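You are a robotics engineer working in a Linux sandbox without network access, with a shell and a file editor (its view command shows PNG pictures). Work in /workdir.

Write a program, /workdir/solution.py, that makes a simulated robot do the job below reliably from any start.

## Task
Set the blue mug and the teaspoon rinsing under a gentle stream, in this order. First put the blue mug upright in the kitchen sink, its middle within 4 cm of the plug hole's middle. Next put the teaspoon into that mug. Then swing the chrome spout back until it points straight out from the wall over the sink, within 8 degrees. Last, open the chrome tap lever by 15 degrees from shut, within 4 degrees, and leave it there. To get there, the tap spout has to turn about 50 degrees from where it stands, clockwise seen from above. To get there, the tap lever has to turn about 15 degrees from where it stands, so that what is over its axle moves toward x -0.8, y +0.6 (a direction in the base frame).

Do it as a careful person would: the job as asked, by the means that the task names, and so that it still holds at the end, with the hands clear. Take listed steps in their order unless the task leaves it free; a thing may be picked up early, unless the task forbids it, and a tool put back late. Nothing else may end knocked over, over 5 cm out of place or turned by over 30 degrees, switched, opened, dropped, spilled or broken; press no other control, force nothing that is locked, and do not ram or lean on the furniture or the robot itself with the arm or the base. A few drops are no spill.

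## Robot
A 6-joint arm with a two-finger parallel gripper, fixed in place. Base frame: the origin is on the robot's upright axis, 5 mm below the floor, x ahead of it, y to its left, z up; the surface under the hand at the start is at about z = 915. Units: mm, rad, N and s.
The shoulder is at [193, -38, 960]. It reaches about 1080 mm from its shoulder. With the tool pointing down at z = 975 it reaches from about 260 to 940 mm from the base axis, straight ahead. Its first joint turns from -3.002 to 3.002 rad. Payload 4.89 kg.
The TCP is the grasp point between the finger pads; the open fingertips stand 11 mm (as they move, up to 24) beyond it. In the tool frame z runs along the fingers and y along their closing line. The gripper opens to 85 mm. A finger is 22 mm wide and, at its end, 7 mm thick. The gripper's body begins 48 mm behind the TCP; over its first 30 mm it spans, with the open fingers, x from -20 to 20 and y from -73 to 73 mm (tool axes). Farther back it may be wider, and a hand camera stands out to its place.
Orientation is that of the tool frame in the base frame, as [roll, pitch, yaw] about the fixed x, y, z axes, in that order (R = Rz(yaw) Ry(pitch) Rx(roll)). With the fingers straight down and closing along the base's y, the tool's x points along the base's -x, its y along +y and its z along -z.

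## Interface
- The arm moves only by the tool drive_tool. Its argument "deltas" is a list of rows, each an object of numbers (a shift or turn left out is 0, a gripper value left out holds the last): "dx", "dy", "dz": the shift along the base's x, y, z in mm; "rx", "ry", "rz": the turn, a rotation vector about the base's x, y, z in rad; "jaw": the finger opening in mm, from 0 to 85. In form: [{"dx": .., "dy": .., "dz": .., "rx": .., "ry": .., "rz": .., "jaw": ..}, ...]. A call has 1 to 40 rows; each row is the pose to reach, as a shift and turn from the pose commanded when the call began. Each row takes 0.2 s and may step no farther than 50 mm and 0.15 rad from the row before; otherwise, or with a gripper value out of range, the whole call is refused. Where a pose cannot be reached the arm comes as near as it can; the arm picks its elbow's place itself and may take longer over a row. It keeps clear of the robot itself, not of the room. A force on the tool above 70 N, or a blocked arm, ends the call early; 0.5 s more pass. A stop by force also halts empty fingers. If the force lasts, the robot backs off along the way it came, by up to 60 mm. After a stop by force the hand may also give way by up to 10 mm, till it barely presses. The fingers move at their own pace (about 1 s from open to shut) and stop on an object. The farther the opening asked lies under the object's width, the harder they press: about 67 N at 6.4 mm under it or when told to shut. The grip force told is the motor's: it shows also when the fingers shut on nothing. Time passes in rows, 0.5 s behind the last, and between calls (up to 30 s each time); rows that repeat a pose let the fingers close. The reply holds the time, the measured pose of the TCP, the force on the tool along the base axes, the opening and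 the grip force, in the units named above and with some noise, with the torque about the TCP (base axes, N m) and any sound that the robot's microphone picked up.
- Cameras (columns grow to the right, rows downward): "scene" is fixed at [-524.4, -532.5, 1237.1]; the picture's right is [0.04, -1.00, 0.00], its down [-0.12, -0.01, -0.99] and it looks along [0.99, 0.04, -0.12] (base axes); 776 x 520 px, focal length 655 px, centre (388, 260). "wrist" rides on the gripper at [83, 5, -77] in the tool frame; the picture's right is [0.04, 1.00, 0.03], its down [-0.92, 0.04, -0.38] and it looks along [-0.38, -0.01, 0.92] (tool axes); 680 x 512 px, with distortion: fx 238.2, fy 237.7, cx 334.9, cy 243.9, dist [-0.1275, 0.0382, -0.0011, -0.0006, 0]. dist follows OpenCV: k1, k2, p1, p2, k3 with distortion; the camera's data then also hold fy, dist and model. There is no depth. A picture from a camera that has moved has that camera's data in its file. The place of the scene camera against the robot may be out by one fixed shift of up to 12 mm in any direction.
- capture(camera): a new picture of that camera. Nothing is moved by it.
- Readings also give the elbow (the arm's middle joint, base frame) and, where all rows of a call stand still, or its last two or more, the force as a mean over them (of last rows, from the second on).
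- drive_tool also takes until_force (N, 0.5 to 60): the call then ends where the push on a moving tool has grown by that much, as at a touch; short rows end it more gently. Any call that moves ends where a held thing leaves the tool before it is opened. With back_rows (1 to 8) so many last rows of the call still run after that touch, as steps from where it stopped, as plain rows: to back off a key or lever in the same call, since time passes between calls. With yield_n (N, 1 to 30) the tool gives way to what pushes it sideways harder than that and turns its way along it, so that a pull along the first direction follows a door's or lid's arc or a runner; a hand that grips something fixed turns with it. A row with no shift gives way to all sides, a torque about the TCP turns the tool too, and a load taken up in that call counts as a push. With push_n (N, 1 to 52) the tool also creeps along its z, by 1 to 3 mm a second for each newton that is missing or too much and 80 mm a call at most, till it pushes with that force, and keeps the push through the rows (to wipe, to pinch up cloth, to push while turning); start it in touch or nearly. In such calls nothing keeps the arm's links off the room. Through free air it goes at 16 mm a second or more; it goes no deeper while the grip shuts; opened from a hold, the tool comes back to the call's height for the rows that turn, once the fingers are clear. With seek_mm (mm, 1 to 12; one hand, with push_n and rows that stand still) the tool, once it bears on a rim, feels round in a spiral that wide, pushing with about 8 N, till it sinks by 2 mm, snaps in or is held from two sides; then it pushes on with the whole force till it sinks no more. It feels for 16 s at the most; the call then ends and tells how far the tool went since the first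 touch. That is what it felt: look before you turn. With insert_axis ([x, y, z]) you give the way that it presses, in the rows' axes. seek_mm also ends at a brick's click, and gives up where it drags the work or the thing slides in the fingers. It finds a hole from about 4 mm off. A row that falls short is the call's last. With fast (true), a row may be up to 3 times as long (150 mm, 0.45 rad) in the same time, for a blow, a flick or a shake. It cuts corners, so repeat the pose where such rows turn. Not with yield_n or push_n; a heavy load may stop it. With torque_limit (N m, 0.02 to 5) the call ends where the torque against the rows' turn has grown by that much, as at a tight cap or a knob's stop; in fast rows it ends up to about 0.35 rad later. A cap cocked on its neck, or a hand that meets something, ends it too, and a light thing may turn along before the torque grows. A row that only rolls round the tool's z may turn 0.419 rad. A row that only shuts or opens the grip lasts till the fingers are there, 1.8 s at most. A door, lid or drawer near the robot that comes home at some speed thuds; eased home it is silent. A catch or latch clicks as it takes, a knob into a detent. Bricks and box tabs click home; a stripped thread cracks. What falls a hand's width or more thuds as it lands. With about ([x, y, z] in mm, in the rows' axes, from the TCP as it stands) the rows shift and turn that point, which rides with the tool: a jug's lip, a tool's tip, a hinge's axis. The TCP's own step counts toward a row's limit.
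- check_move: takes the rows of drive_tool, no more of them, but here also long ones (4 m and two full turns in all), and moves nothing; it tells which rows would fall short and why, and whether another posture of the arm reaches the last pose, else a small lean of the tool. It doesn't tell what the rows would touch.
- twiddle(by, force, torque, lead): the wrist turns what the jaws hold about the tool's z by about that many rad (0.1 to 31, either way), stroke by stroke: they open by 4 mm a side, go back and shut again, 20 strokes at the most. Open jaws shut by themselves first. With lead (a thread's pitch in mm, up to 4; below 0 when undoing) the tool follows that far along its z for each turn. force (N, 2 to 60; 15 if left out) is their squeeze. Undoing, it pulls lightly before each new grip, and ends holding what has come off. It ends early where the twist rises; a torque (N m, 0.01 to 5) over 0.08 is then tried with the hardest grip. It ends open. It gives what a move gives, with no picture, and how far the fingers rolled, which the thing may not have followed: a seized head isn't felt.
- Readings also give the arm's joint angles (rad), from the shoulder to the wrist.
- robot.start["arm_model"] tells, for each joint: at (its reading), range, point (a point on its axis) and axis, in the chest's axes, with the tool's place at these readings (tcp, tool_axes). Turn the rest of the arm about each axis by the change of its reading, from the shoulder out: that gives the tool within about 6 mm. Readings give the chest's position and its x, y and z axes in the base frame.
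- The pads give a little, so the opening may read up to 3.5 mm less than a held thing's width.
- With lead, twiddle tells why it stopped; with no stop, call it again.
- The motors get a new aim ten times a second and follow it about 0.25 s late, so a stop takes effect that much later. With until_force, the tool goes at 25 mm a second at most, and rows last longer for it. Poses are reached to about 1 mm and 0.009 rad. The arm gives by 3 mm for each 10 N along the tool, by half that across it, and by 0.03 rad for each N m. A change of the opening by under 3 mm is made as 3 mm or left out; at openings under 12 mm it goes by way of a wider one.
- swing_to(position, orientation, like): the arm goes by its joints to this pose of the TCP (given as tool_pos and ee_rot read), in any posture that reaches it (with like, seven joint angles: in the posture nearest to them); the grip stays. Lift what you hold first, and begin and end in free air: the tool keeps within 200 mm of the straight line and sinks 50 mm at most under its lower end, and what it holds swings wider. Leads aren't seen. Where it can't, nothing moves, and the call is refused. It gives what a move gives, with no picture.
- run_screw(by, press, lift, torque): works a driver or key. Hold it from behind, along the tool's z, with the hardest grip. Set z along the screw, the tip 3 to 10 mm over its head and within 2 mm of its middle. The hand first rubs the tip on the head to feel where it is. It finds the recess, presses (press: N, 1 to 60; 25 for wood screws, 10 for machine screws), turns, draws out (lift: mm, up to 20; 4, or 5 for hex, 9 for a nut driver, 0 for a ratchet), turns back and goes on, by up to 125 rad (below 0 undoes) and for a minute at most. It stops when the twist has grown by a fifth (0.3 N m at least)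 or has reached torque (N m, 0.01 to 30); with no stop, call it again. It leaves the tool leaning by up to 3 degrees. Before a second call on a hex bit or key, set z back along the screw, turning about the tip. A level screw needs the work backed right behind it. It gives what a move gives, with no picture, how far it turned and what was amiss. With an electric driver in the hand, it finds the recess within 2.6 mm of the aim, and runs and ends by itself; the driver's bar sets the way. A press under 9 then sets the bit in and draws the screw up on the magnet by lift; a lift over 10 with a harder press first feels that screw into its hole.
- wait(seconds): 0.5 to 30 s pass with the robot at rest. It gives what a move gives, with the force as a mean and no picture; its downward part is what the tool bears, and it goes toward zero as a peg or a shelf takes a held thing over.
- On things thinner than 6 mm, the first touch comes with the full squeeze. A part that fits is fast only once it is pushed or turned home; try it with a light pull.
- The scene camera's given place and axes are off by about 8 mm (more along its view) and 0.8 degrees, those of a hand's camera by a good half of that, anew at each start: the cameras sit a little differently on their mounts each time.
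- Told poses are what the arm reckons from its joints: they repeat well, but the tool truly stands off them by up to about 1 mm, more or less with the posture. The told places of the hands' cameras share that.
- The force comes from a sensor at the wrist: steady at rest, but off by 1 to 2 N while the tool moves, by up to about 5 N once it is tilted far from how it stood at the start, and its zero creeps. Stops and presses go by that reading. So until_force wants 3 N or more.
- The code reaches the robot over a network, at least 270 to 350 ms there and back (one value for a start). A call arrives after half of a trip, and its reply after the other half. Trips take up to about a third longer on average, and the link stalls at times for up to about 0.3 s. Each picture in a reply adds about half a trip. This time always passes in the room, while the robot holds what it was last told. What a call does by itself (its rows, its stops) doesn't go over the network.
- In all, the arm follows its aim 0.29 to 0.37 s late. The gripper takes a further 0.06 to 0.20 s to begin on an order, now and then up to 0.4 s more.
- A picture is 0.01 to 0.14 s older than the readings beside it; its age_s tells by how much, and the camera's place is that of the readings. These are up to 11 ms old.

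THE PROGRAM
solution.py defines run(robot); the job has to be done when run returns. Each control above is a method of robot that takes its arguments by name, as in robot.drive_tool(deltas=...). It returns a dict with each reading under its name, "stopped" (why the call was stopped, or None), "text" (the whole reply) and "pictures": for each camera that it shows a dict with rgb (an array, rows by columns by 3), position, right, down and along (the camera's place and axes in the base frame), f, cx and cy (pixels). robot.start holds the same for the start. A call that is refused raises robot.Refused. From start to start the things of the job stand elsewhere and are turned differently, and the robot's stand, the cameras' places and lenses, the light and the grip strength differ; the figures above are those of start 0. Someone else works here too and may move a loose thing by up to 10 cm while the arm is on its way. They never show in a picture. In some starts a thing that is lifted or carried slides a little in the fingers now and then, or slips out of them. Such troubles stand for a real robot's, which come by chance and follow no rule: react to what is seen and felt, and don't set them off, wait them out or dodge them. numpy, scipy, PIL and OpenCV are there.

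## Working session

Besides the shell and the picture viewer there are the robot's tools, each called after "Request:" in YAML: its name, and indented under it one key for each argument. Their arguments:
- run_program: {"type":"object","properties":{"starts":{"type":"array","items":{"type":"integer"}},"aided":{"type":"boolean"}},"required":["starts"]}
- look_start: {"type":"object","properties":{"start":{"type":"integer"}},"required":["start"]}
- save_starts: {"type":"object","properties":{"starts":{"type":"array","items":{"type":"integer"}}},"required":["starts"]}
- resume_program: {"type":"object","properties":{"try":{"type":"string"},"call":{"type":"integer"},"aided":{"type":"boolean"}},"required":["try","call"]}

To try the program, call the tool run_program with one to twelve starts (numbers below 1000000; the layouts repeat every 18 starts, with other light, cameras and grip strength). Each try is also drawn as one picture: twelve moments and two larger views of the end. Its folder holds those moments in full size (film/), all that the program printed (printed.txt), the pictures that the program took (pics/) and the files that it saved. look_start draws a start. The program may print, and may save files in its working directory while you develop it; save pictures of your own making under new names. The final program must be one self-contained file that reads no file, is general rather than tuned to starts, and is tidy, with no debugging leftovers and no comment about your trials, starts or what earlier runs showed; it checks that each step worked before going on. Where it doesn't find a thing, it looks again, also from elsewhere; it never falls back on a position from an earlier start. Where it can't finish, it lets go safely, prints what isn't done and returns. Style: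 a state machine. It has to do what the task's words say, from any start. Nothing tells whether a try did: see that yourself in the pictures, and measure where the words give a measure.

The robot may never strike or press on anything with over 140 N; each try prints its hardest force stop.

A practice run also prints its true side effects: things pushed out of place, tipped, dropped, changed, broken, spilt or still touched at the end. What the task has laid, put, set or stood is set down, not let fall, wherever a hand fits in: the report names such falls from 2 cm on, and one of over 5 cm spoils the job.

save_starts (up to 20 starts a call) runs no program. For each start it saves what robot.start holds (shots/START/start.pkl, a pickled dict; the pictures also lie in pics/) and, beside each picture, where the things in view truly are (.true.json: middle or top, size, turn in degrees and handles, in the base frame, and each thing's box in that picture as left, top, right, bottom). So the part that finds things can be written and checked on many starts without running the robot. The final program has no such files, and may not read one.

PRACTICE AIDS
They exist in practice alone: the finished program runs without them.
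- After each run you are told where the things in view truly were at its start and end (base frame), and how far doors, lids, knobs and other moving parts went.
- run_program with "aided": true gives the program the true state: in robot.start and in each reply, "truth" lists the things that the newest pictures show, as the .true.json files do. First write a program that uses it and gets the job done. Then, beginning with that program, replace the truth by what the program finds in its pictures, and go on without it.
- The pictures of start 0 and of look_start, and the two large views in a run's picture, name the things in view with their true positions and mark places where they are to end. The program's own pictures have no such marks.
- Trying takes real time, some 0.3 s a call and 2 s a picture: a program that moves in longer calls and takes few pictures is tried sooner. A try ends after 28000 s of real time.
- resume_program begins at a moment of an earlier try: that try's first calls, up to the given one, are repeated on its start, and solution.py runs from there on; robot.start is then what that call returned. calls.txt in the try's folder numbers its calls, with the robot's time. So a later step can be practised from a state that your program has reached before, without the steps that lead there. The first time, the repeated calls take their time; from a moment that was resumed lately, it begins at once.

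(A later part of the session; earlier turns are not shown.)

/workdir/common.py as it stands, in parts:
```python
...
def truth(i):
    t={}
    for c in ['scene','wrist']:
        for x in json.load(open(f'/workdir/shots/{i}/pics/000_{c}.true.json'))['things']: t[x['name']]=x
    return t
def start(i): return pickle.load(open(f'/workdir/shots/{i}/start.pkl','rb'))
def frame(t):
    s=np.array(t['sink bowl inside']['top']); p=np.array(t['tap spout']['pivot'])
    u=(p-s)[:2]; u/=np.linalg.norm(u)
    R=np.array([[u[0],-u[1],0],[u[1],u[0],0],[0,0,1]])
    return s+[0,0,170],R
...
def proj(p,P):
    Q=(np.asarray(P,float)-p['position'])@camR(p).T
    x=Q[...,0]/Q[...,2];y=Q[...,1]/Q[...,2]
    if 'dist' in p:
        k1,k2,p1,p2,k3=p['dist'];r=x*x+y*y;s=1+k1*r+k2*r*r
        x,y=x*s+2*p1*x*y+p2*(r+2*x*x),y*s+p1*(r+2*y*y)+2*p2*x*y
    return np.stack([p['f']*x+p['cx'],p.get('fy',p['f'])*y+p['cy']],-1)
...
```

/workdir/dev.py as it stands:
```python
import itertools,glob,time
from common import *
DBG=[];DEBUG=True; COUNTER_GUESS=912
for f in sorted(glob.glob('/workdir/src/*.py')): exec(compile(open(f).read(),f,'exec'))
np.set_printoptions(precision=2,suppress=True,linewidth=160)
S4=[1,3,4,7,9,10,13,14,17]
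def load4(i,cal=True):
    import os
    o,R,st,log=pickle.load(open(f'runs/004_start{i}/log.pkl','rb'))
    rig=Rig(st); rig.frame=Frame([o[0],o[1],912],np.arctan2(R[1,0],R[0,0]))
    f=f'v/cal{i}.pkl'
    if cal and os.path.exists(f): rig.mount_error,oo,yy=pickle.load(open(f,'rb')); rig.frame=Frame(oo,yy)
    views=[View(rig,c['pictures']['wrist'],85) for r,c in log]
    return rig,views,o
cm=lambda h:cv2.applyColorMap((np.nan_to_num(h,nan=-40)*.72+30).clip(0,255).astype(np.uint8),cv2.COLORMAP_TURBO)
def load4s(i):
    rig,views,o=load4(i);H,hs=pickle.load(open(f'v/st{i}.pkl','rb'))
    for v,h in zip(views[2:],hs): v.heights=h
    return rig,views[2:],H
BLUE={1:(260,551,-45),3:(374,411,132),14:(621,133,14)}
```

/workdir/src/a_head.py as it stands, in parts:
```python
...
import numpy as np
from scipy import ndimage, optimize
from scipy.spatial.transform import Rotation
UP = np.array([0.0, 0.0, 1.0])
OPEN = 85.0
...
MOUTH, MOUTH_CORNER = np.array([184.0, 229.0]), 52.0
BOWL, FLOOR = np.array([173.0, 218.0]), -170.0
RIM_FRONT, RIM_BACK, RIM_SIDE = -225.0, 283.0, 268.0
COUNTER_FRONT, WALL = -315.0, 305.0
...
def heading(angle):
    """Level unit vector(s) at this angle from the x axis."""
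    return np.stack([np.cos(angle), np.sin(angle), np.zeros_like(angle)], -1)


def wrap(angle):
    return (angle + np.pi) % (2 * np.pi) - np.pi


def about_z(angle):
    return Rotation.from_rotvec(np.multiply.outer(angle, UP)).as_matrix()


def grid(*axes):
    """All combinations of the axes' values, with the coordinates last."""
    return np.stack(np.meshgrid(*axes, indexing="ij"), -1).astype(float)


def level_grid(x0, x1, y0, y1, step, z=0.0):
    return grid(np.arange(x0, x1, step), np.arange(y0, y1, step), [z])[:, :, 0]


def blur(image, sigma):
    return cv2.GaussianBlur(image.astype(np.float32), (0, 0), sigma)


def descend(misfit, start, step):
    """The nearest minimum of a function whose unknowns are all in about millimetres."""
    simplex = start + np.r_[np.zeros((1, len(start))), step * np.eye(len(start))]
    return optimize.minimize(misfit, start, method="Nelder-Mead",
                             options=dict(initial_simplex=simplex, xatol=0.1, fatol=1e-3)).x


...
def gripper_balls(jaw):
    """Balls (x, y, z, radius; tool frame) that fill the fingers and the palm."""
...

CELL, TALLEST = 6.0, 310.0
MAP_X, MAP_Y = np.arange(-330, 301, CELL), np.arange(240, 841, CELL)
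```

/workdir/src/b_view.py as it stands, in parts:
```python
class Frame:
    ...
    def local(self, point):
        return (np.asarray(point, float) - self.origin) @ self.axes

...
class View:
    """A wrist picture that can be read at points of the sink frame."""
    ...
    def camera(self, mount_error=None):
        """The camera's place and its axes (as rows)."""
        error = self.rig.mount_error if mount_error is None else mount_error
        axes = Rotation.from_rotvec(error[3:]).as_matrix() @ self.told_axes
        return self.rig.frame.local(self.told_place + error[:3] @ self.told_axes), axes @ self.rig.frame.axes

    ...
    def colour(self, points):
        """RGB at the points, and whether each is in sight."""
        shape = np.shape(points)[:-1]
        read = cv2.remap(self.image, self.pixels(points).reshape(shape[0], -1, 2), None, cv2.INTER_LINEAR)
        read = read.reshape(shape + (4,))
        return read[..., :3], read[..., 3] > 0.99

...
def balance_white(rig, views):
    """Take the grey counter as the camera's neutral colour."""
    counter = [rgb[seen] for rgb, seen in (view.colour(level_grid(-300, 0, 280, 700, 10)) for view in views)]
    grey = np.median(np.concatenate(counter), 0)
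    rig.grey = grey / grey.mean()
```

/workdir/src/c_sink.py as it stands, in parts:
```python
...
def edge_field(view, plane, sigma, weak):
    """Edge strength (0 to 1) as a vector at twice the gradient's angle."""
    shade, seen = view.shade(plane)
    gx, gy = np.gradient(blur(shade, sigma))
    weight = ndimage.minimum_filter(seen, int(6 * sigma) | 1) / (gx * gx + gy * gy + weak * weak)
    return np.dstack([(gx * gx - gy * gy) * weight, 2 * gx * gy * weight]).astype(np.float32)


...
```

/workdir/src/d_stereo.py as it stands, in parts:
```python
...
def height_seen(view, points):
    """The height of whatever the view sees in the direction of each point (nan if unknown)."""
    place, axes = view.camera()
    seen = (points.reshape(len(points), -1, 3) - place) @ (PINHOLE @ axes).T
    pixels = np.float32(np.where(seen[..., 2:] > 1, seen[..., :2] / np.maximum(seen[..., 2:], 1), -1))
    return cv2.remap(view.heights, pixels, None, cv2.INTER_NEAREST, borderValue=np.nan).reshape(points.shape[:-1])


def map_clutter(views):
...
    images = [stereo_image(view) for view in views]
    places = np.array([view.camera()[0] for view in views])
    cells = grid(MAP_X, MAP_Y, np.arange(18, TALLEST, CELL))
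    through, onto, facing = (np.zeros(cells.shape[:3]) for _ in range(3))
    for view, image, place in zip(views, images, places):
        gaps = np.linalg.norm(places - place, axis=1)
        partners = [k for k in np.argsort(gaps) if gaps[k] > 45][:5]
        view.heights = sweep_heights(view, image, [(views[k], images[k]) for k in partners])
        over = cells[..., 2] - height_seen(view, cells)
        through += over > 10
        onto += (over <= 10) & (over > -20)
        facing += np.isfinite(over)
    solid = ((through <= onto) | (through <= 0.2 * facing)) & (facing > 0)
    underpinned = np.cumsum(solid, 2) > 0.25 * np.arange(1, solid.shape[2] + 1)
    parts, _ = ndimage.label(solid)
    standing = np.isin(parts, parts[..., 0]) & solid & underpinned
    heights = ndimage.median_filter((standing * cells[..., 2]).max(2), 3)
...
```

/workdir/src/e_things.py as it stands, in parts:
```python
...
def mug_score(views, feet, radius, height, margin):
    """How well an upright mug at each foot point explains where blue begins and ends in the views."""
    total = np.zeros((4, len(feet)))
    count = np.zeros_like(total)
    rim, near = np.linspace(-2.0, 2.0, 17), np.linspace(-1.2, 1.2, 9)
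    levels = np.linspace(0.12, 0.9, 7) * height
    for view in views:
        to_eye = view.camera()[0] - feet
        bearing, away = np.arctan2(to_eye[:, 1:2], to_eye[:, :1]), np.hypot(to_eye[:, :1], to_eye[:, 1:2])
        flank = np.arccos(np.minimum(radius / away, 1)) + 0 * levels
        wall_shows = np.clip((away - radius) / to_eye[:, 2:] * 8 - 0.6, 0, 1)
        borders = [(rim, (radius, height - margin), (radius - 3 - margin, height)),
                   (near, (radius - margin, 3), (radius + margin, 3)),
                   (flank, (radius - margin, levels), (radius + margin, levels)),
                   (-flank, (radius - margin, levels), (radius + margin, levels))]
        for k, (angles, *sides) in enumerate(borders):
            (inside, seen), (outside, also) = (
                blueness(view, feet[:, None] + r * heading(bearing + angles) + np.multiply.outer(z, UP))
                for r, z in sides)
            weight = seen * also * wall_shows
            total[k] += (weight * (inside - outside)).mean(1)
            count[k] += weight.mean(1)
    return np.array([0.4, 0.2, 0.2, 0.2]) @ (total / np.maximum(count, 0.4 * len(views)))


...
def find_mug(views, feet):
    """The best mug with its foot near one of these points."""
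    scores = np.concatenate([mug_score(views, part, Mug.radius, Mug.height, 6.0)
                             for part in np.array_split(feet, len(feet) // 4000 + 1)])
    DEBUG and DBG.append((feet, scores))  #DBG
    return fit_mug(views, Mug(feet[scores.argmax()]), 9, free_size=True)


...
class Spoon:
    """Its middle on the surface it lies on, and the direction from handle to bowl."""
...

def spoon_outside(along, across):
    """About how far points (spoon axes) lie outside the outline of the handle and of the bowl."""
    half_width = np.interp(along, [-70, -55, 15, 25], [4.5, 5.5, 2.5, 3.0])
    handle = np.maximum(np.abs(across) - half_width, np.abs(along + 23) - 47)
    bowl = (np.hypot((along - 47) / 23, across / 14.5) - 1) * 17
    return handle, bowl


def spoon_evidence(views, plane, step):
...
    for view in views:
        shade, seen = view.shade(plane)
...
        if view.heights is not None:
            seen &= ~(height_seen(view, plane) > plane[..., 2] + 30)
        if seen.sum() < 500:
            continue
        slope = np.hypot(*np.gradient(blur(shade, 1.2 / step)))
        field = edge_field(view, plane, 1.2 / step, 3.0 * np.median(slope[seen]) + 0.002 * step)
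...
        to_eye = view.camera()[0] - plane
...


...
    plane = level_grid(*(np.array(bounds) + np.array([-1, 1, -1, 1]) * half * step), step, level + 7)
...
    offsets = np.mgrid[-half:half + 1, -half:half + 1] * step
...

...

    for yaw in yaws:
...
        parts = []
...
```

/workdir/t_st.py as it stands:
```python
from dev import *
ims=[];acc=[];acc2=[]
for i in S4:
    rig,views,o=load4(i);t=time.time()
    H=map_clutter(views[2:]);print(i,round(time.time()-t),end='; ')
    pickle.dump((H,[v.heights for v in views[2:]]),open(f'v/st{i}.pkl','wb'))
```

View /workdir/v/a.png

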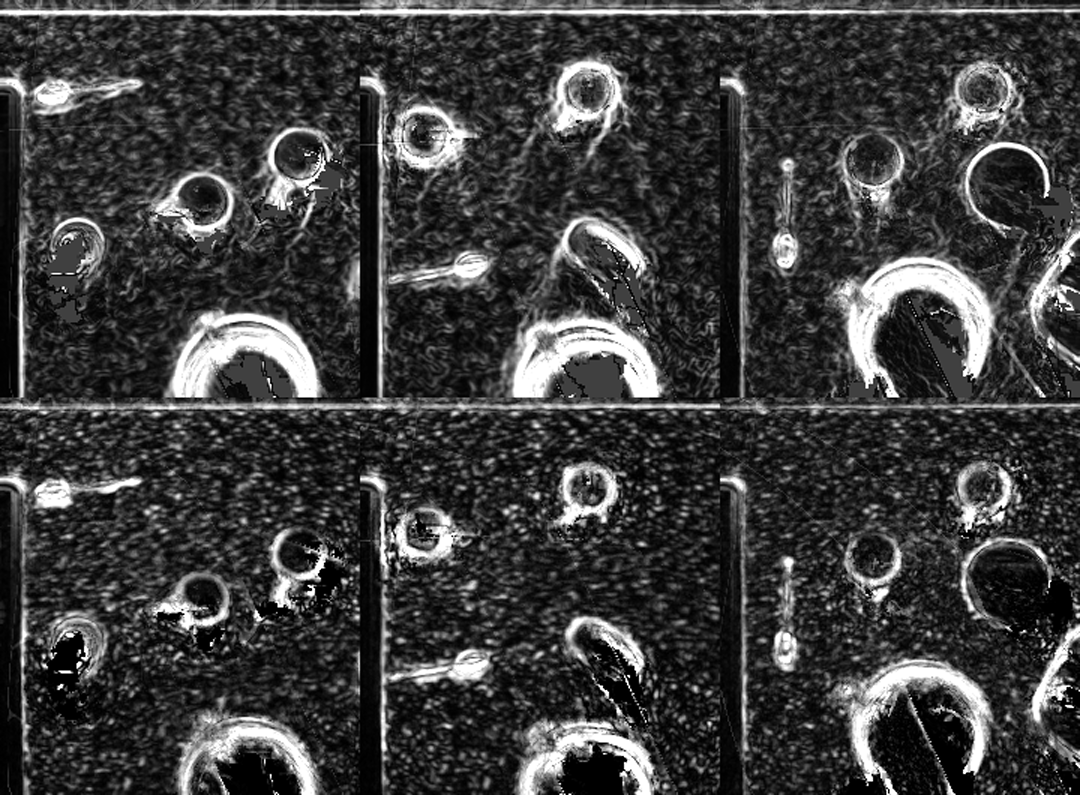

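```bash
cd /workdir; python3 - <<'E'
s=open('src/d_stereo.py').read()
s=s.replace('''    """Heights of what stands on the counter beside the sink. What is hidden from all views counts as solid."""''','''    """Heights and footprints of what stands beside the sink. What is hidden from the views counts as solid."""''')
s=s.replace('''    return heights * (heights > 26)
''','''    return heights * (heights > 26), ndimage.median_filter(solid[..., 1:3].all(2), 3)
''')
open('src/d_stereo.py','w').write(s)
s=open('src/e_things.py').read()
a=s.index('def spoon_evidence')
s=s[:a]+'''def spoon_evidence(views, plane, step):
    """The edge field and how odd the shade is for its surroundings, as means over the views."""
    total, count = np.zeros(plane.shape[:2] + (3,)), np.full(plane.shape[:2], 0.05)
    for view in views:
        shade, seen = view.shade(plane)
        seen = ndimage.minimum_filter(seen, 5)
        if view.heights is not None:
            seen &= ~(height_seen(view, plane) > plane[..., 2] + 30)
        if seen.sum() < 500:
            continue
        slope = np.hypot(*np.gradient(blur(shade, 1.2 / step)))
        field = edge_field(view, plane, 1.2 / step, 3.0 * np.median(slope[seen]) + 0.002 * step)
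        coarse = np.uint8(np.clip(shade * 100 - 420, 0, 255))
        odd = np.abs(blur(coarse, 1.0 / step) - cv2.medianBlur(coarse, int(26 / step) | 1))
        odd = odd ** 2 / (odd ** 2 + (4 * np.median(odd[seen]) + 2) ** 2) - 0.08
        to_eye = view.camera()[0] - plane
        weight = seen * (to_eye[..., 2] / np.linalg.norm(to_eye, axis=-1)) ** 3
        total += np.dstack([field, odd]) * weight[..., None]
        count += weight
    return np.float32(total / count[..., None])


def find_spoons(views, bounds, level, ignored):
    """Likely spoons, best first, with their middles within bounds (x0, x1, y0, y1) on this level."""
    step, half = 2.0, 44
    plane = level_grid(*(np.array(bounds) + np.array([-1, 1, -1, 1]) * half * step), step, level + 7)
    evidence = spoon_evidence(views, plane, step) * ~ignored(plane)[..., None]
    offsets = np.mgrid[-half:half + 1, -half:half + 1] * step
    yaws, scores = np.radians(np.arange(0, 360, 3.0)), []

    def mean_over(image, mask):
        return cv2.matchTemplate(image, np.float32(mask / mask.sum()), cv2.TM_CCORR)

    for yaw in yaws:
        along, across = np.tensordot(about_z(yaw)[:2, :2].T, offsets, 1)
        handle, bowl = spoon_outside(along, across)
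        around = np.abs(np.minimum(handle, bowl) - 10) < 5
        odd = np.ascontiguousarray(evidence[..., 2])
        streaky = 0.6 * odd - 0.5 * evidence[..., :2] @ np.float32(heading(2 * yaw)[:2])
        parts = []
        for image, outside, pieces in ((streaky, handle, [np.abs(along - mid) < 16 for mid in (-56, -24, 8)]),
                                       (odd, bowl, [across > 4, across < -4])):
            background = mean_over(image, around & (outside < 15))
            parts += [mean_over(image, piece * np.clip((2 - outside) / step, 0, 1)) - background for piece in pieces]
        scores.append(np.prod(np.clip(parts, 0.01, 0.5), 0) ** (1 / len(parts)))
    scores, middles = np.array(scores), plane[half:-half, half:-half] - 7 * UP
    spoons = []
    for _ in range(3):
        k, i, j = np.unravel_index(scores.argmax(), scores.shape)
        spoons.append(Spoon(middles[i, j], yaws[k], float(scores[k, i, j])))
        scores[:, np.linalg.norm(middles - middles[i, j], axis=-1) < 60] = 0
    return spoons
'''
open('src/e_things.py','w').write(s)
s=open('t_st.py').read()
s=s[:s.index('    ims.append(cv2.resize')]
open('t_st.py','w').write(s)
E
python3 t_st.py; cat > t_th.py <<'E'
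from dev import *
for i in S4:
    rig,views,(H,F)=load4s(i);t=time.time();T=truth(i)
    def ign(P):
        c=((P[...,:2]-[MAP_X[0],MAP_Y[0]])/CELL).transpose(2,0,1)
        return (ndimage.map_coordinates(ndimage.distance_transform_edt(~F),c,order=1,mode='nearest')<1.8)|(P[...,0]<-308)|(P[...,1]<240)
    S=find_spoons(views,(-300,220,270,720),0,ign);sp=S[0];a=np.radians(T['teaspoon']['yaw'])-rig.frame.yaw
    print(i,'spoon',((sp.middle-rig.frame.local(T['teaspoon']['centre']))@about_z(a))[:2],f'{np.degrees(wrap(sp.yaw-a)):.0f}',[round(s.score,2) for s in S],f'{time.time()-t:.1f}s')
E
python3 t_th.py
```

```text
1 6; 3 5; 4 5; 7 5; 9 5; 10 5; 13 5; 14 5; 17 5; 1 spoon [-1.4   1.27] -1 [0.33, 0.15, 0.14] 1.3s
3 spoon [-3.23 -0.18] -4 [0.28, 0.21, 0.17] 1.2s
4 spoon [-103.66  -89.02] 164 [0.16, 0.15, 0.14] 1.3s
7 spoon [ 1.29 -1.68] -3 [0.34, 0.12, 0.12] 1.2s
9 spoon [-0.59  1.87] -0 [0.26, 0.12, 0.12] 1.2s
10 spoon [ 0.54 -0.04] 2 [0.31, 0.31, 0.21] 1.3s
13 spoon [0.46 2.4 ] -0 [0.32, 0.18, 0.16] 1.2s
14 spoon [3.89 1.44] -2 [0.26, 0.14, 0.13] 1.2s
17 spoon [ 0.39 -2.05] -1 [0.31, 0.16, 0.15] 1.3s
```

```bash
cd /workdir; python3 -W ignore -c "
from dev import *
rig,views,o=load4(4)
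o,R,log=pickle.load(open('runs/003_start4/log.pkl','rb'))
V=[View(rig,l['pictures']['wrist'],85) for l in log[7:11]]
ims=[]
def draw(im,n):
    im=im.clip(0,255).astype(np.uint8)[...,::-1].copy();im[::n,::4]=(0,255,0);im[::4,::n]=(0,255,0);return im
for v in V[2:]:
    P=grid(np.arange(200,0,-.4),np.arange(-100,40,.4),[235])[:,:,0,::-1]
    ims.append(draw(v.colour(P)[0],50))
g=grid(np.arange(400,150,-.5),np.arange(-25,225,.5));P=[235,0,0]+g[...,:1]*UP+g[...,1:]*heading(np.radians(230))
p=local(start(13)['pictures']['scene'],*frame(truth(13)));uv=proj(p,P).astype(np.float32)
ims.append(draw(V[1].colour(P)[0],50));ims.append(draw(cv2.remap(p['rgb'],uv,None,1),50))
cv2.imwrite('v/a.png',cv2.resize(np.hstack(ims),None,fx=.9,fy=.9,interpolation=3))
"
```

```text
(no output)
```

View /workdir/v/a.png

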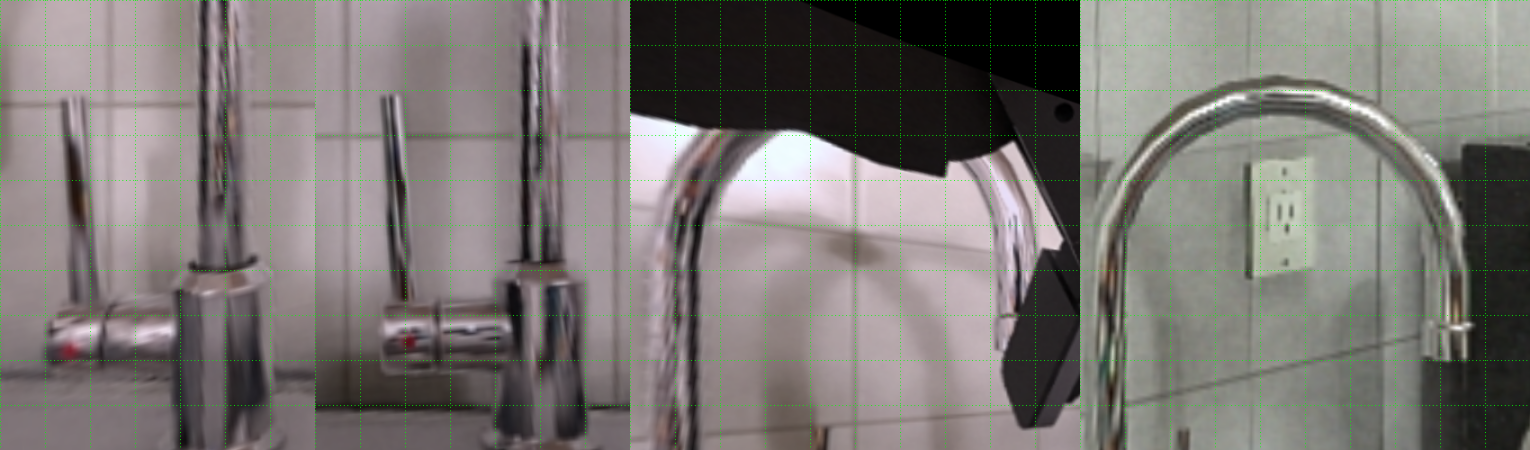

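```bash
cd /workdir; cat >> src/e_things.py <<'E'


def border_score(view, points, outward, weak):
    """For each point of an outline: 1 if the shade changes across it and not outside it, and whether it is seen."""
    pixel = np.linalg.norm(points - view.camera()[0], axis=-1, keepdims=True) / view.rig.focal[0]
    (inner, outer, beyond), seen = view.shade(points + np.multiply.outer([-1.4, 1.4, 4.2], outward * pixel))
    seen = seen.all(0)
    return (np.tanh(np.abs(inner - outer) / weak) - np.tanh(np.abs(outer - beyond) / weak)) * seen, seen


def spoon_top(along):
    """Height of the spoon's upper edge over what it lies on."""
    return np.interp(along, [-70, -20, 10, 25, 70], [3.0, 8.0, 13.0, 11.0, 10.0])


def spoon_score(views, spoon):
    """How well the spoon's outline shows in the views."""
    along, round_bowl = np.linspace(-66, 20, 30), np.linspace(0.1, 2.7, 16)
    half = np.c_[np.r_[-70, -70, along, 47 + 23 * np.cos(round_bowl)],
                 np.r_[0.8, 2.4, handle_half_width(along), 14.5 * np.sin(round_bowl)]]
    normals = np.r_[np.pi, np.pi, 0 * along + np.pi / 2, np.arctan2(23 * np.sin(round_bowl), 14.5 * np.cos(round_bowl))]
    half = np.c_[half, spoon_top(half[:, 0]) - 0.5]
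    points = spoon.middle + np.r_[half, half * [1, -1, 1]] @ about_z(spoon.yaw).T
    outward = heading(np.r_[normals, -normals] + spoon.yaw)
    score, seen = np.mean([border_score(view, points, outward, 0.25) for view in views], (0, 2))
    return score / max(seen, 0.6)


def fit_spoon(views, spoon):
    """The spoon as close views show it within a centimetre of where it is expected."""
    def changed(by):
        return Spoon(spoon.middle + about_z(spoon.yaw) @ np.r_[by[:2], 0], spoon.yaw + by[2] / 60)

    def misfit(by):
        return -spoon_score(views, changed(by))

    rough = optimize.brute(misfit, [slice(-6, 7, 3), slice(-7.5, 8, 1.5), slice(-8, 9, 2)], finish=None)
    best = descend(misfit, rough, 1.0)
    return replace(changed(best), score=-misfit(best))


@dataclass
class Tap:
    """The spout's angle counts from straight out, the lever's from shut."""
    foot: tuple = (235.0, 0.0, 0.0)
    spout: float = 0.0
    lever: float = 0.0
    score: float = 0.0

    def riser_line(self):
        return self.foot + np.outer(np.arange(95, 250, 6), UP)

    def spout_line(self):
        bend, drop = np.linspace(0, np.pi, 50), np.arange(246, 203, -6)
        out, up = np.r_[95 - 95 * np.cos(bend), 190 + 0 * drop], np.r_[252 + 95 * np.sin(bend), drop]
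        return self.foot - np.outer(out, heading(self.spout)) + np.outer(up, UP)

    def spout_grip(self):
        return self.foot - 190 * heading(self.spout) + 240 * UP

    def axle(self):
        return self.foot + np.array([0, -59.5, 52.5])

    def lever_line(self, out=np.arange(24, 103, 3.0)):
        return self.axle() + np.multiply.outer(out, [-np.sin(self.lever), -0.065, np.cos(self.lever)])


def tube_score(views, line, radius):
    """How well a tube along this line shows in the views."""
    results = []
    for view in views:
        side = np.cross(np.gradient(line, axis=0), line - view.camera()[0])
        side /= np.linalg.norm(side, axis=1, keepdims=True)
        results.append(border_score(view, np.r_[line + radius * side, line - radius * side], np.r_[side, -side], 0.4))
    score, seen = np.mean(results, (0, 2))
    return score / max(seen, 0.5)


def fit_tap(views, tap, part):
    """The tap with its place and the angle of one part, "spout" or "lever", as the views show them."""
    line, radius, arm, angles = {"spout": (Tap.spout_line, 11.5, 190, np.arange(-90, 90, 0.4)),
                                 "lever": (Tap.lever_line, 5.0, 80, np.arange(-6, 46, 0.7))}[part]

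    def changed(by):
        return replace(tap, foot=tap.foot + np.r_[by[:2], 0], **{part: by[2] / arm})

    def riser_misfit(by):
        return 3e-4 * (by[0] ** 2 + by[1] ** 2) - tube_score(views, changed(np.r_[by[:2], 0]).riser_line(), 11.5)

    def part_misfit(by):
        return -tube_score(views, line(changed(by)), radius)

    shift = optimize.brute(riser_misfit, [slice(-6, 7, 1.5)] * 2, finish=None)
    rough = min((np.r_[shift, angle * arm] for angle in np.radians(angles)), key=part_misfit)
    best = descend(lambda by: riser_misfit(by) + part_misfit(by), rough, 1.0)
    return replace(changed(best), score=-part_misfit(best))
E
python3 - <<'E'
s=open('src/e_things.py').read()
s=s.replace('''def spoon_outside(along, across):''','''def handle_half_width(along):
    return np.interp(along, [-70, -55, 15, 25], [4.5, 5.5, 2.5, 3.0])


def spoon_outside(along, across):''')
s=s.replace('''    half_width = np.interp(along, [-70, -55, 15, 25], [4.5, 5.5, 2.5, 3.0])
    handle = np.maximum(np.abs(across) - half_width,''','''    handle = np.maximum(np.abs(across) - handle_half_width(along),''')
s=s.replace("rim, near = np.linspace(-2.0, 2.0, 17), np.linspace(-1.2, 1.2, 9)","near = np.linspace(-1.2, 1.2, 13)")
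s=s.replace("(rim, (radius, height - margin), (radius - 3 - margin, height))","(near, (radius - 1 + margin, height), (radius - 1 - margin, height))")
s=s.replace("(near, (radius - margin, 3), (radius + margin, 3))","(near, (radius - margin, 5), (radius + margin, 5))")
open('src/e_things.py','w').write(s)
E
cat > src/f_plan.py <<'E'


# A pose is (x, y, z, tilt x, tilt y, spin) in the sink frame: the tool points down, is spun about
# the upright (at 0 its camera is away from the wall) and is then tilted by a level rotation vector.

def make_pose(point, spin=0.0, lean=0.0, toward=0.0):
    """Pose(s) with the fingers leaning from straight down toward a heading."""
    spin, lean, toward, *point = np.broadcast_arrays(spin, lean, toward, *np.moveaxis(np.asarray(point, float), -1, 0))
    return np.stack([*point, lean * np.sin(toward), -lean * np.cos(toward), spin], -1)


def tool_axes(poses):
    return Rotation.from_rotvec(poses[..., 3:] * [1, 1, 0]).as_matrix() @ about_z(poses[..., 5]) * [-1, 1, -1]


def pose_from(point, axes):
    pose = make_pose(point, 0.0, np.arccos(np.clip(-axes[2, 2], -1, 1)), np.arctan2(axes[1, 2], axes[0, 2]))
    spun = tool_axes(pose).T @ axes
    pose[5] = np.arctan2(spun[0, 1], spun[0, 0])
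    return pose


def shifted(poses, by):
    return poses + np.concatenate([by, np.zeros(np.shape(by))], -1)


def backed(poses, distance):
    return shifted(poses, -distance * tool_axes(poses)[..., 2])


def swung(pose, centre, turn):
    """The pose after a rigid turn (a rotation vector) about a point."""
    rotation = Rotation.from_rotvec(turn).as_matrix()
    after = pose_from(centre + rotation @ (pose[:3] - centre), rotation @ tool_axes(pose))
    after[5] = pose[5] + wrap(after[5] - pose[5])
    return after


def steps_through(corners, stride=40.0):
    """Poses along straight legs, at most a stride (mm) and a matching turn apart, without the first."""
    poses = []
    for start, end in zip(corners, corners[1:]):
        way = end - start
        count = int(max(np.linalg.norm(way[:3]), 330 * (np.hypot(way[3], way[4]) + abs(way[5]))) / stride) + 1
        poses += [start + way * k / count for k in range(1, count + 1)]
    return np.array(poses)


class Posture:
    """The arm's links at an array of poses, elbow up."""
    UPPER, FORE, OFFSET, WRIST, HAND = 425.0, 392.0, 127.0, 100.0, 242.0

    def __init__(self, frame, poses):
        axes = tool_axes(poses)
        shoulder = frame.local(SHOULDER)
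        self.wrist = poses[:, :3] - self.HAND * axes[..., 2]
        dx, dy, _ = (self.wrist - shoulder).T
        bearing = np.arctan2(dy, dx) - np.arcsin(np.minimum(self.OFFSET / np.hypot(dx, dy), 1))
        ahead, self.left = heading(bearing), heading(bearing + np.pi / 2)
        link = np.cross(axes[..., 2], self.left)
        bend = np.linalg.norm(link, axis=1)
        self.link = link / (bend[:, None] + 1e-9)
        self.forearm_end = self.wrist - self.WRIST * self.link - self.OFFSET * self.left
        out, up = ((self.forearm_end - shoulder) * ahead).sum(1), self.forearm_end[:, 2] - shoulder[2]
        span = np.hypot(out, up)
        rise = np.arctan2(up, out) + np.arccos(np.clip(
            (span ** 2 + self.UPPER ** 2 - self.FORE ** 2) / (2 * span * self.UPPER), -1, 1))
        self.elbow = shoulder + self.UPPER * (np.cos(rise)[:, None] * ahead + np.outer(np.sin(rise), UP))
        roll = np.arctan2((axes[..., 1] * self.link).sum(1), -(axes[..., 0] * self.link).sum(1))
        self.roll = bearing - poses[:, 5] + wrap(roll - bearing + poses[:, 5])
        self.reached = (span < 800) & (span > 200) & (out > 60) & (bend > 0.3) & (np.abs(self.roll) < 2.98)

    def balls(self):
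        """Centres (pose, ball, 3) and radii of balls that fill the wrist and the forearm."""
        knuckle = self.wrist - self.WRIST * self.link
        centres = [self.wrist - 50 * self.link] + [knuckle + k * self.left for k in (15, -35, -85, -135)]
        centres += [self.forearm_end + k * (self.elbow - self.forearm_end) for k in np.linspace(0.1, 1, 9)]
        return np.stack(centres, 1), np.array([46.0] * 12 + [55, 65])


def unwound(frame, poses):
    """The same poses with the spin that the last joint's range allows."""
    roll = Posture(frame, np.atleast_2d(poses)).roll.reshape(np.shape(poses)[:-1])
    return poses + np.multiply.outer(roll - wrap(roll), np.eye(6)[5])


def beyond_box(points, low, high):
    """Signed distance from a box."""
    gaps = np.maximum(np.array(low) - points, points - np.array(high))
    return np.linalg.norm(np.maximum(gaps, 0), axis=-1) + np.minimum(gaps.max(-1), 0)


class Room:
    """Distances from the robot to the furniture, the tap and the things on the counter."""
    PAD = 20

    def __init__(self, rig):
        self.rig = rig
        self.set_clutter(np.outer(MAP_X > COUNTER_FRONT, MAP_Y > RIM_SIDE) * TALLEST)
        self.set_tap([Tap(spout=angle) for angle in np.radians(np.arange(0, 61, 10))])

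    def set_clutter(self, heights):
        self.heights = heights
        free = np.pad(heights, self.PAD)[..., None] <= np.arange(0, 480, CELL)
        self.to_clutter = np.float32(ndimage.distance_transform_edt(free) - 0.5) * CELL

    def set_tap(self, taps, without=None):
        """The tap in all these positions, with its stream; the part that is to be gripped is left out."""
        lines = []
        for tap in taps:
            lines += [tap.riser_line(), (tap.foot + grid([-10, 10], np.arange(-60, 11, 10), [20, 40, 60])).reshape(-1, 3)]
            lines += [tap.spout_line()] * (without != "spout") + [tap.lever_line()] * (without != "lever")
            if tap.lever > np.radians(3):
                lines.append(tap.spout_grip() - np.outer(np.arange(40, 400, 10), UP))
        self.tap_points = spatial.cKDTree(np.concatenate(lines))

    def to_counter(self, points):
        corner = np.abs(points[..., :2]) - (BOWL + 5 - MOUTH_CORNER)
        in_bowl = MOUTH_CORNER - np.linalg.norm(np.maximum(corner, 0), axis=-1) - np.minimum(corner.max(-1), 0)
        beside, above = np.maximum(in_bowl, COUNTER_FRONT - points[..., 0]), points[..., 2] - 3
        outside = np.hypot(np.maximum(beside, 0), np.maximum(above, 0)) + np.minimum(np.maximum(beside, above), 0)
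        return np.minimum(outside, points[..., 2] - FLOOR)

    def to_rest(self, points):
        cells = (points - [MAP_X[0], MAP_Y[0], 0]) / CELL + [self.PAD, self.PAD, 0]
        gaps = [ndimage.map_coordinates(self.to_clutter, np.moveaxis(cells, -1, 0), order=1, mode="nearest"),
                self.tap_points.query(points, distance_upper_bound=150)[0] - 13]
        return np.min(gaps + [beyond_box(points, *box) for box in KEEP_OUT], 0)

    def clearance(self, poses, jaw, load=None, touching=False):
        """Free distance of each ball of the robot and its load at each pose; -999 if out of reach.

        With touching, the fingers may be on the counter or the sink's floor."""
        camera = self.rig.eye - 12 * self.rig.eye_axes[2] + self.rig.mount_error[:3] @ self.rig.eye_axes
        balls = np.vstack([gripper_balls(jaw), HAND_BALLS, np.r_[camera, 24]] + ([] if load is None else [load]))
        posture = Posture(self.rig.frame, poses)
        arm_centres, arm_radii = posture.balls()
        centres = np.concatenate([poses[:, None, :3] + balls[:, :3] @ tool_axes(poses).swapaxes(1, 2), arm_centres], 1)
        to_counter = self.to_counter(centres)
        if touching:
            to_counter[:, np.flatnonzero(balls[:, 2] > -35)] += 100
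        gaps = np.minimum(to_counter, self.to_rest(centres)) - np.r_[balls[:, 3], arm_radii]
        return np.where(posture.reached[:, None], gaps, -999.0)

    def routes(self, start, goal, jaw, load):
        """Clear ways from one pose to another as lists of corner poses, the best first."""
        ends = self.clearance(np.array([start, goal]), jaw, load)
        wanted = np.minimum(ends.min(0), 30.0)

        def judged(corners):
            poses = steps_through(corners, 22.0)
            gaps = self.clearance(poses, jaw, load)
            if (gaps < np.minimum(wanted - 2, np.minimum(0.7 * wanted, 12.0))).any():
                return np.inf
            return 22.0 * len(poses) + 25 * np.maximum(wanted - gaps, 0).max() + poses[:, 2].max()

        def raised(pose, z, x):
            return np.r_[min(pose[0], x), pose[1], max(pose[2], z), pose[3:]]

        def anywhere(low, high):
            pose = start + (goal - start) * random.uniform(low, high)
            return pose + np.r_[random.normal([-20, 0, 50], [80, 60, 90]), random.normal(0, 0.25, 3)]

        random = np.random.default_rng(0)
        plain = [[start, goal]] + [[start, raised(start, z, x), raised(goal, z, x), goal]
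                                   for z in (70, 130, 180, 230, 280, 345) for x in (np.inf, -40, -150)]
        plain += [[start, np.r_[a[:3], b[3:]], goal] for a, b in ((start, goal), (goal, start))]
        plain += [[start, np.r_[a[:2], b[2], a[3:]], goal] for a, b in ((start, goal), (goal, start))]
        if (self.clearance(steps_through(plain[0], 15.0), jaw, load) > wanted - 3).all():
            yield plain.pop(0)
        for batch in range(5):
            options = plain if batch == 0 else []
            options += [[start, anywhere(0, 1), goal] for _ in range(40)]
            options += [[start, anywhere(0, 0.4), anywhere(0.6, 1), goal] for _ in range(40 * batch)]
            costs = [judged(corners) for corners in options]
            yield from (options[k] for k in np.argsort(costs)[:8] if np.isfinite(costs[k]))
E
cat > src/g_hand.py <<'E'


class Setback(Exception):
    """A step didn't work; the text says what happened."""


class Hand:
    """Moves the tool in the sink frame and takes its pictures."""

    def __init__(self, robot, rig, room):
        self.robot, self.rig, self.room = robot, rig, room
        self.reading = robot.start
        self.jaw = float(np.clip(self.width, 0, OPEN))
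        self.load = None

    @property
    def width(self):
        return self.reading["gripper_width"]

    @property
    def pose(self):
        frame = self.rig.frame
        axes = frame.axes.T @ Rotation.from_euler("xyz", self.reading["ee_rot"]).as_matrix()
        return unwound(frame, pose_from(frame.local(self.reading["tool_pos"]), axes))

    def rows(self, poses):
        """Rows of drive_tool that lead through these poses."""
        here, to_base = self.pose, self.rig.frame.axes.T
        turns = Rotation.from_matrix(tool_axes(poses) @ tool_axes(here).T).as_rotvec()
        moves = np.c_[(poses[:, :3] - here[:3]) @ to_base, turns @ to_base, np.full(len(poses), self.jaw)]
        return [dict(zip(("dx", "dy", "dz", "rx", "ry", "rz", "jaw"), move)) for move in moves.tolist()]

    def drive(self, poses, **options):
        """Go through the poses. Returns why the robot stopped early, or None."""
        for part in np.array_split(poses, (len(poses) + 39) // 40):
            self.reading = self.robot.drive_tool(deltas=self.rows(part), **options)
            DEBUG and trace_move(self, part, options)  #DBG
            if self.reading["stopped"]:
                return self.reading["stopped"]
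            if np.linalg.norm(self.pose[:3] - part[-1, :3]) > 20:
                raise Setback("the arm fell short of its aim")
        return None

    def follow(self, corners, stride=20.0, **options):
        """Go in straight legs through corner poses, expecting no contact."""
        corners = [self.pose, *corners]
        stopped = self.drive(steps_through(corners, stride), **options)
        if stopped:
            raise Setback(stopped)

    def grip(self, jaw):
        if abs(jaw - self.jaw) > 1:
            self.jaw = jaw
            self.drive(np.tile(self.pose, (3, 1)))

    def allowed(self, corners):
        """Whether the arm gets through these poses without meeting the robot itself or a joint's end."""
        poses = steps_through([self.pose, *corners])
        poses = poses[::-1][::(len(poses) + 39) // 40][::-1]
        return "fall short" not in self.robot.check_move(deltas=self.rows(poses))["text"]

    def travel(self, goal, jaw=None, then=()):
        """Go to a pose by a clear way, if the arm can go on from there through the poses in then."""
        jaw = self.jaw if jaw is None else jaw
        goal = unwound(self.rig.frame, goal)
        if self.room.clearance(goal[None], jaw, self.load).min() < 0:
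            return False
        if jaw < self.jaw:
            self.grip(jaw)
        routes = self.room.routes(self.pose, goal, jaw, self.load)
        for corners in itertools.islice(routes, 3 if len(then) else 24):
            if self.allowed(corners[1:] + list(then)):
                self.follow(corners[1:], 40.0 if self.load is None else 25.0)
                self.grip(jaw)
                return True
        return False

    def choose(self, plans, jaw, dislike, enough=25.0, touching=False):
        """Numbers of the plans (plan, step, pose) that keep clear, the best first."""
        gaps = self.room.clearance(plans.reshape(-1, 6), jaw, self.load if not touching else None, touching)
        gaps = gaps.reshape(len(plans), -1).min(1)
        merit = np.minimum(gaps, enough) - dislike - 1.5 * np.abs(plans[:, 0, 5] - self.pose[5])
        order = [k for k in np.argsort(-merit) if gaps[k] > 2]
        DEBUG and note("choose", len(order), len(plans), gaps.max(), *((gaps[order[0]], plans[order[0], -1]) if order else ()))  #DBG
        return [order[k] for k in (0, 1, 3, 6, 10, 16, 25, 40, 60) if k < len(order)]

    def plans(self, *steps):
        """Arrays of poses stacked into plans, all steps on the first one's turn of the last joint."""
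        turn = unwound(self.rig.frame, steps[0]) - steps[0]
        return np.stack(steps, 1) + turn[:, None]

    def look(self):
        view = View(self.rig, self.robot.capture(camera="wrist")["pictures"]["wrist"], np.clip(self.width, 0, OPEN))
        DEBUG and trace_view(self, view)  #DBG
        return view

    def look_at(self, target, distance, lean, toward, side=None):
        """A view of a point from about this direction; side is the wanted spin from the heading."""
        leans, towards, spins, distances = grid(
            np.clip(lean + np.radians([-20, -10, 0, 10, 20]), 0, 1.4), toward + np.radians(np.arange(-45, 46, 15)),
            np.radians(np.arange(0, 360, 30)), distance * np.array([1, 1.25, 1.6])).reshape(-1, 4).T
        poses = make_pose(target, towards + spins, leans, towards)
        poses = shifted(backed(poses, distances[:, None]), -tool_axes(poses) @ self.rig.eye)
        dislike = 30 * np.abs(leans - lean) + 30 * np.abs(towards - toward) * np.sin(lean) + 20 * distances / distance
        if side is not None:
            dislike += 40 * np.abs(wrap(spins - side))
        plans = self.plans(poses)
        for k in self.choose(plans, OPEN, dislike, enough=30.0):
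            if self.travel(plans[k, 0], OPEN):
                return self.look()
        raise Setback("there is no clear place to look from")
E
python3 - <<'E'
s=open('/workdir/src/a_head.py').read()
s=s[:s.index('\n\nCELL, TALLEST')]
s=s.replace('ndimage, optimize','ndimage, optimize, spatial')
s=s.replace('''FLOOR])
''','''FLOOR])

# The counter left of the sink is mapped from pictures; the arm keeps out of the boxes around it.
CELL, TALLEST, FAR = 6.0, 310.0, 5000.0
MAP_X, MAP_Y = np.arange(-330, 301, CELL), np.arange(240, 841, CELL)
KEEP_OUT = [((WALL, -FAR, -FAR), (FAR, FAR, FAR)),
            ((-70, -FAR, 590), (FAR, FAR, FAR)),
            ((COUNTER_FRONT, -FAR, -FAR), (FAR, -RIM_SIDE - 20, TALLEST)),
            ((COUNTER_FRONT, MAP_Y[-1], -FAR), (FAR, FAR, TALLEST))]

# The robot: where its first two axes meet (base frame), and balls that fill its hand (tool frame).
SHOULDER = (60.0, 0.0, 960.0)
HAND_BALLS = np.array([(0, 0, -115, 41), (0, 0, -150, 42), (0, 0, -190, 44), (0, 0, -228, 46), (0, 0, -256, 46),
                       (-44, 0, -80, 20), (-44, 0, -100, 20), (55, 0, -108, 16)], float)
''',1)
open('/workdir/src/a_head.py','w').write(s)
E
python3 -c "
from dev import *
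for i in S4:
    rig,views,(H,F)=load4s(i);balance_white(rig,views)
    m=find_mug(views,grid(MAP_X,MAP_Y,[0])[:,:,0][ndimage.maximum_filter(H,11)>50]);print(f'{m.radius:.1f} {m.height:.1f} {m.score:.2f}',end=' | ')
o,R,st,log=pickle.load(open('runs/004_start17/log.pkl','rb'))
room=Room(rig)
class Rb: start=st
h=Hand(Rb,rig,room)
for r,c in log[::3]+log[-3:]:
    h.reading=r;p=h.pose;P=Posture(rig.frame,p[None]);print(p,P.roll,r['joint angles'][6],P.elbow[0]-rig.frame.local(r['elbow']),room.clearance(p[None],85).min().round())
"
```

```text
38.5 95.3 0.71 | 37.7 91.5 0.59 | 38.2 94.1 0.72 | 38.7 95.3 0.77 | 38.2 93.2 0.67 | 38.3 94.4 0.75 | 38.2 94.2 0.67 | 38.1 93.1 0.69 | 38.5 96.6 0.73 | [-189.8     0.12  344.27   -0.      0.     -0.  ] [-0.82] -0.833 [-4.22 -5.98  0.18] 74.0
[-149.8   450.21  344.07   -0.     -0.      1.4 ] [-1.27] -1.288 [ 2.35 -6.77 -0.01] 23.0
[-150.09  649.3   343.57    0.      0.     -1.4 ] [1.87] 1.862 [ 3.43 -4.26 -0.27] 23.0
[-190.14  430.05  344.37   -0.     -0.      0.  ] [0.09] 0.07 [ 2.62 -7.43  0.05] 23.0
[-60.32 179.74 344.77   0.    -0.52  -1.39] [0.96] 0.944 [-1.72 -8.48  0.09] 68.0
[-59.81 329.9  343.37   0.    -0.52  -1.39] [1.27] 1.25 [ 1.11 -8.53  0.76] 0.0
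[-60.32 179.74 344.77   0.    -0.52  -1.39] [0.96] 0.944 [-1.72 -8.48  0.09] 68.0
[-59.29 200.93 343.87   0.    -0.53  -0.01] [-0.39] -0.401 [-1.35 -8.01  0.28] 29.0
```

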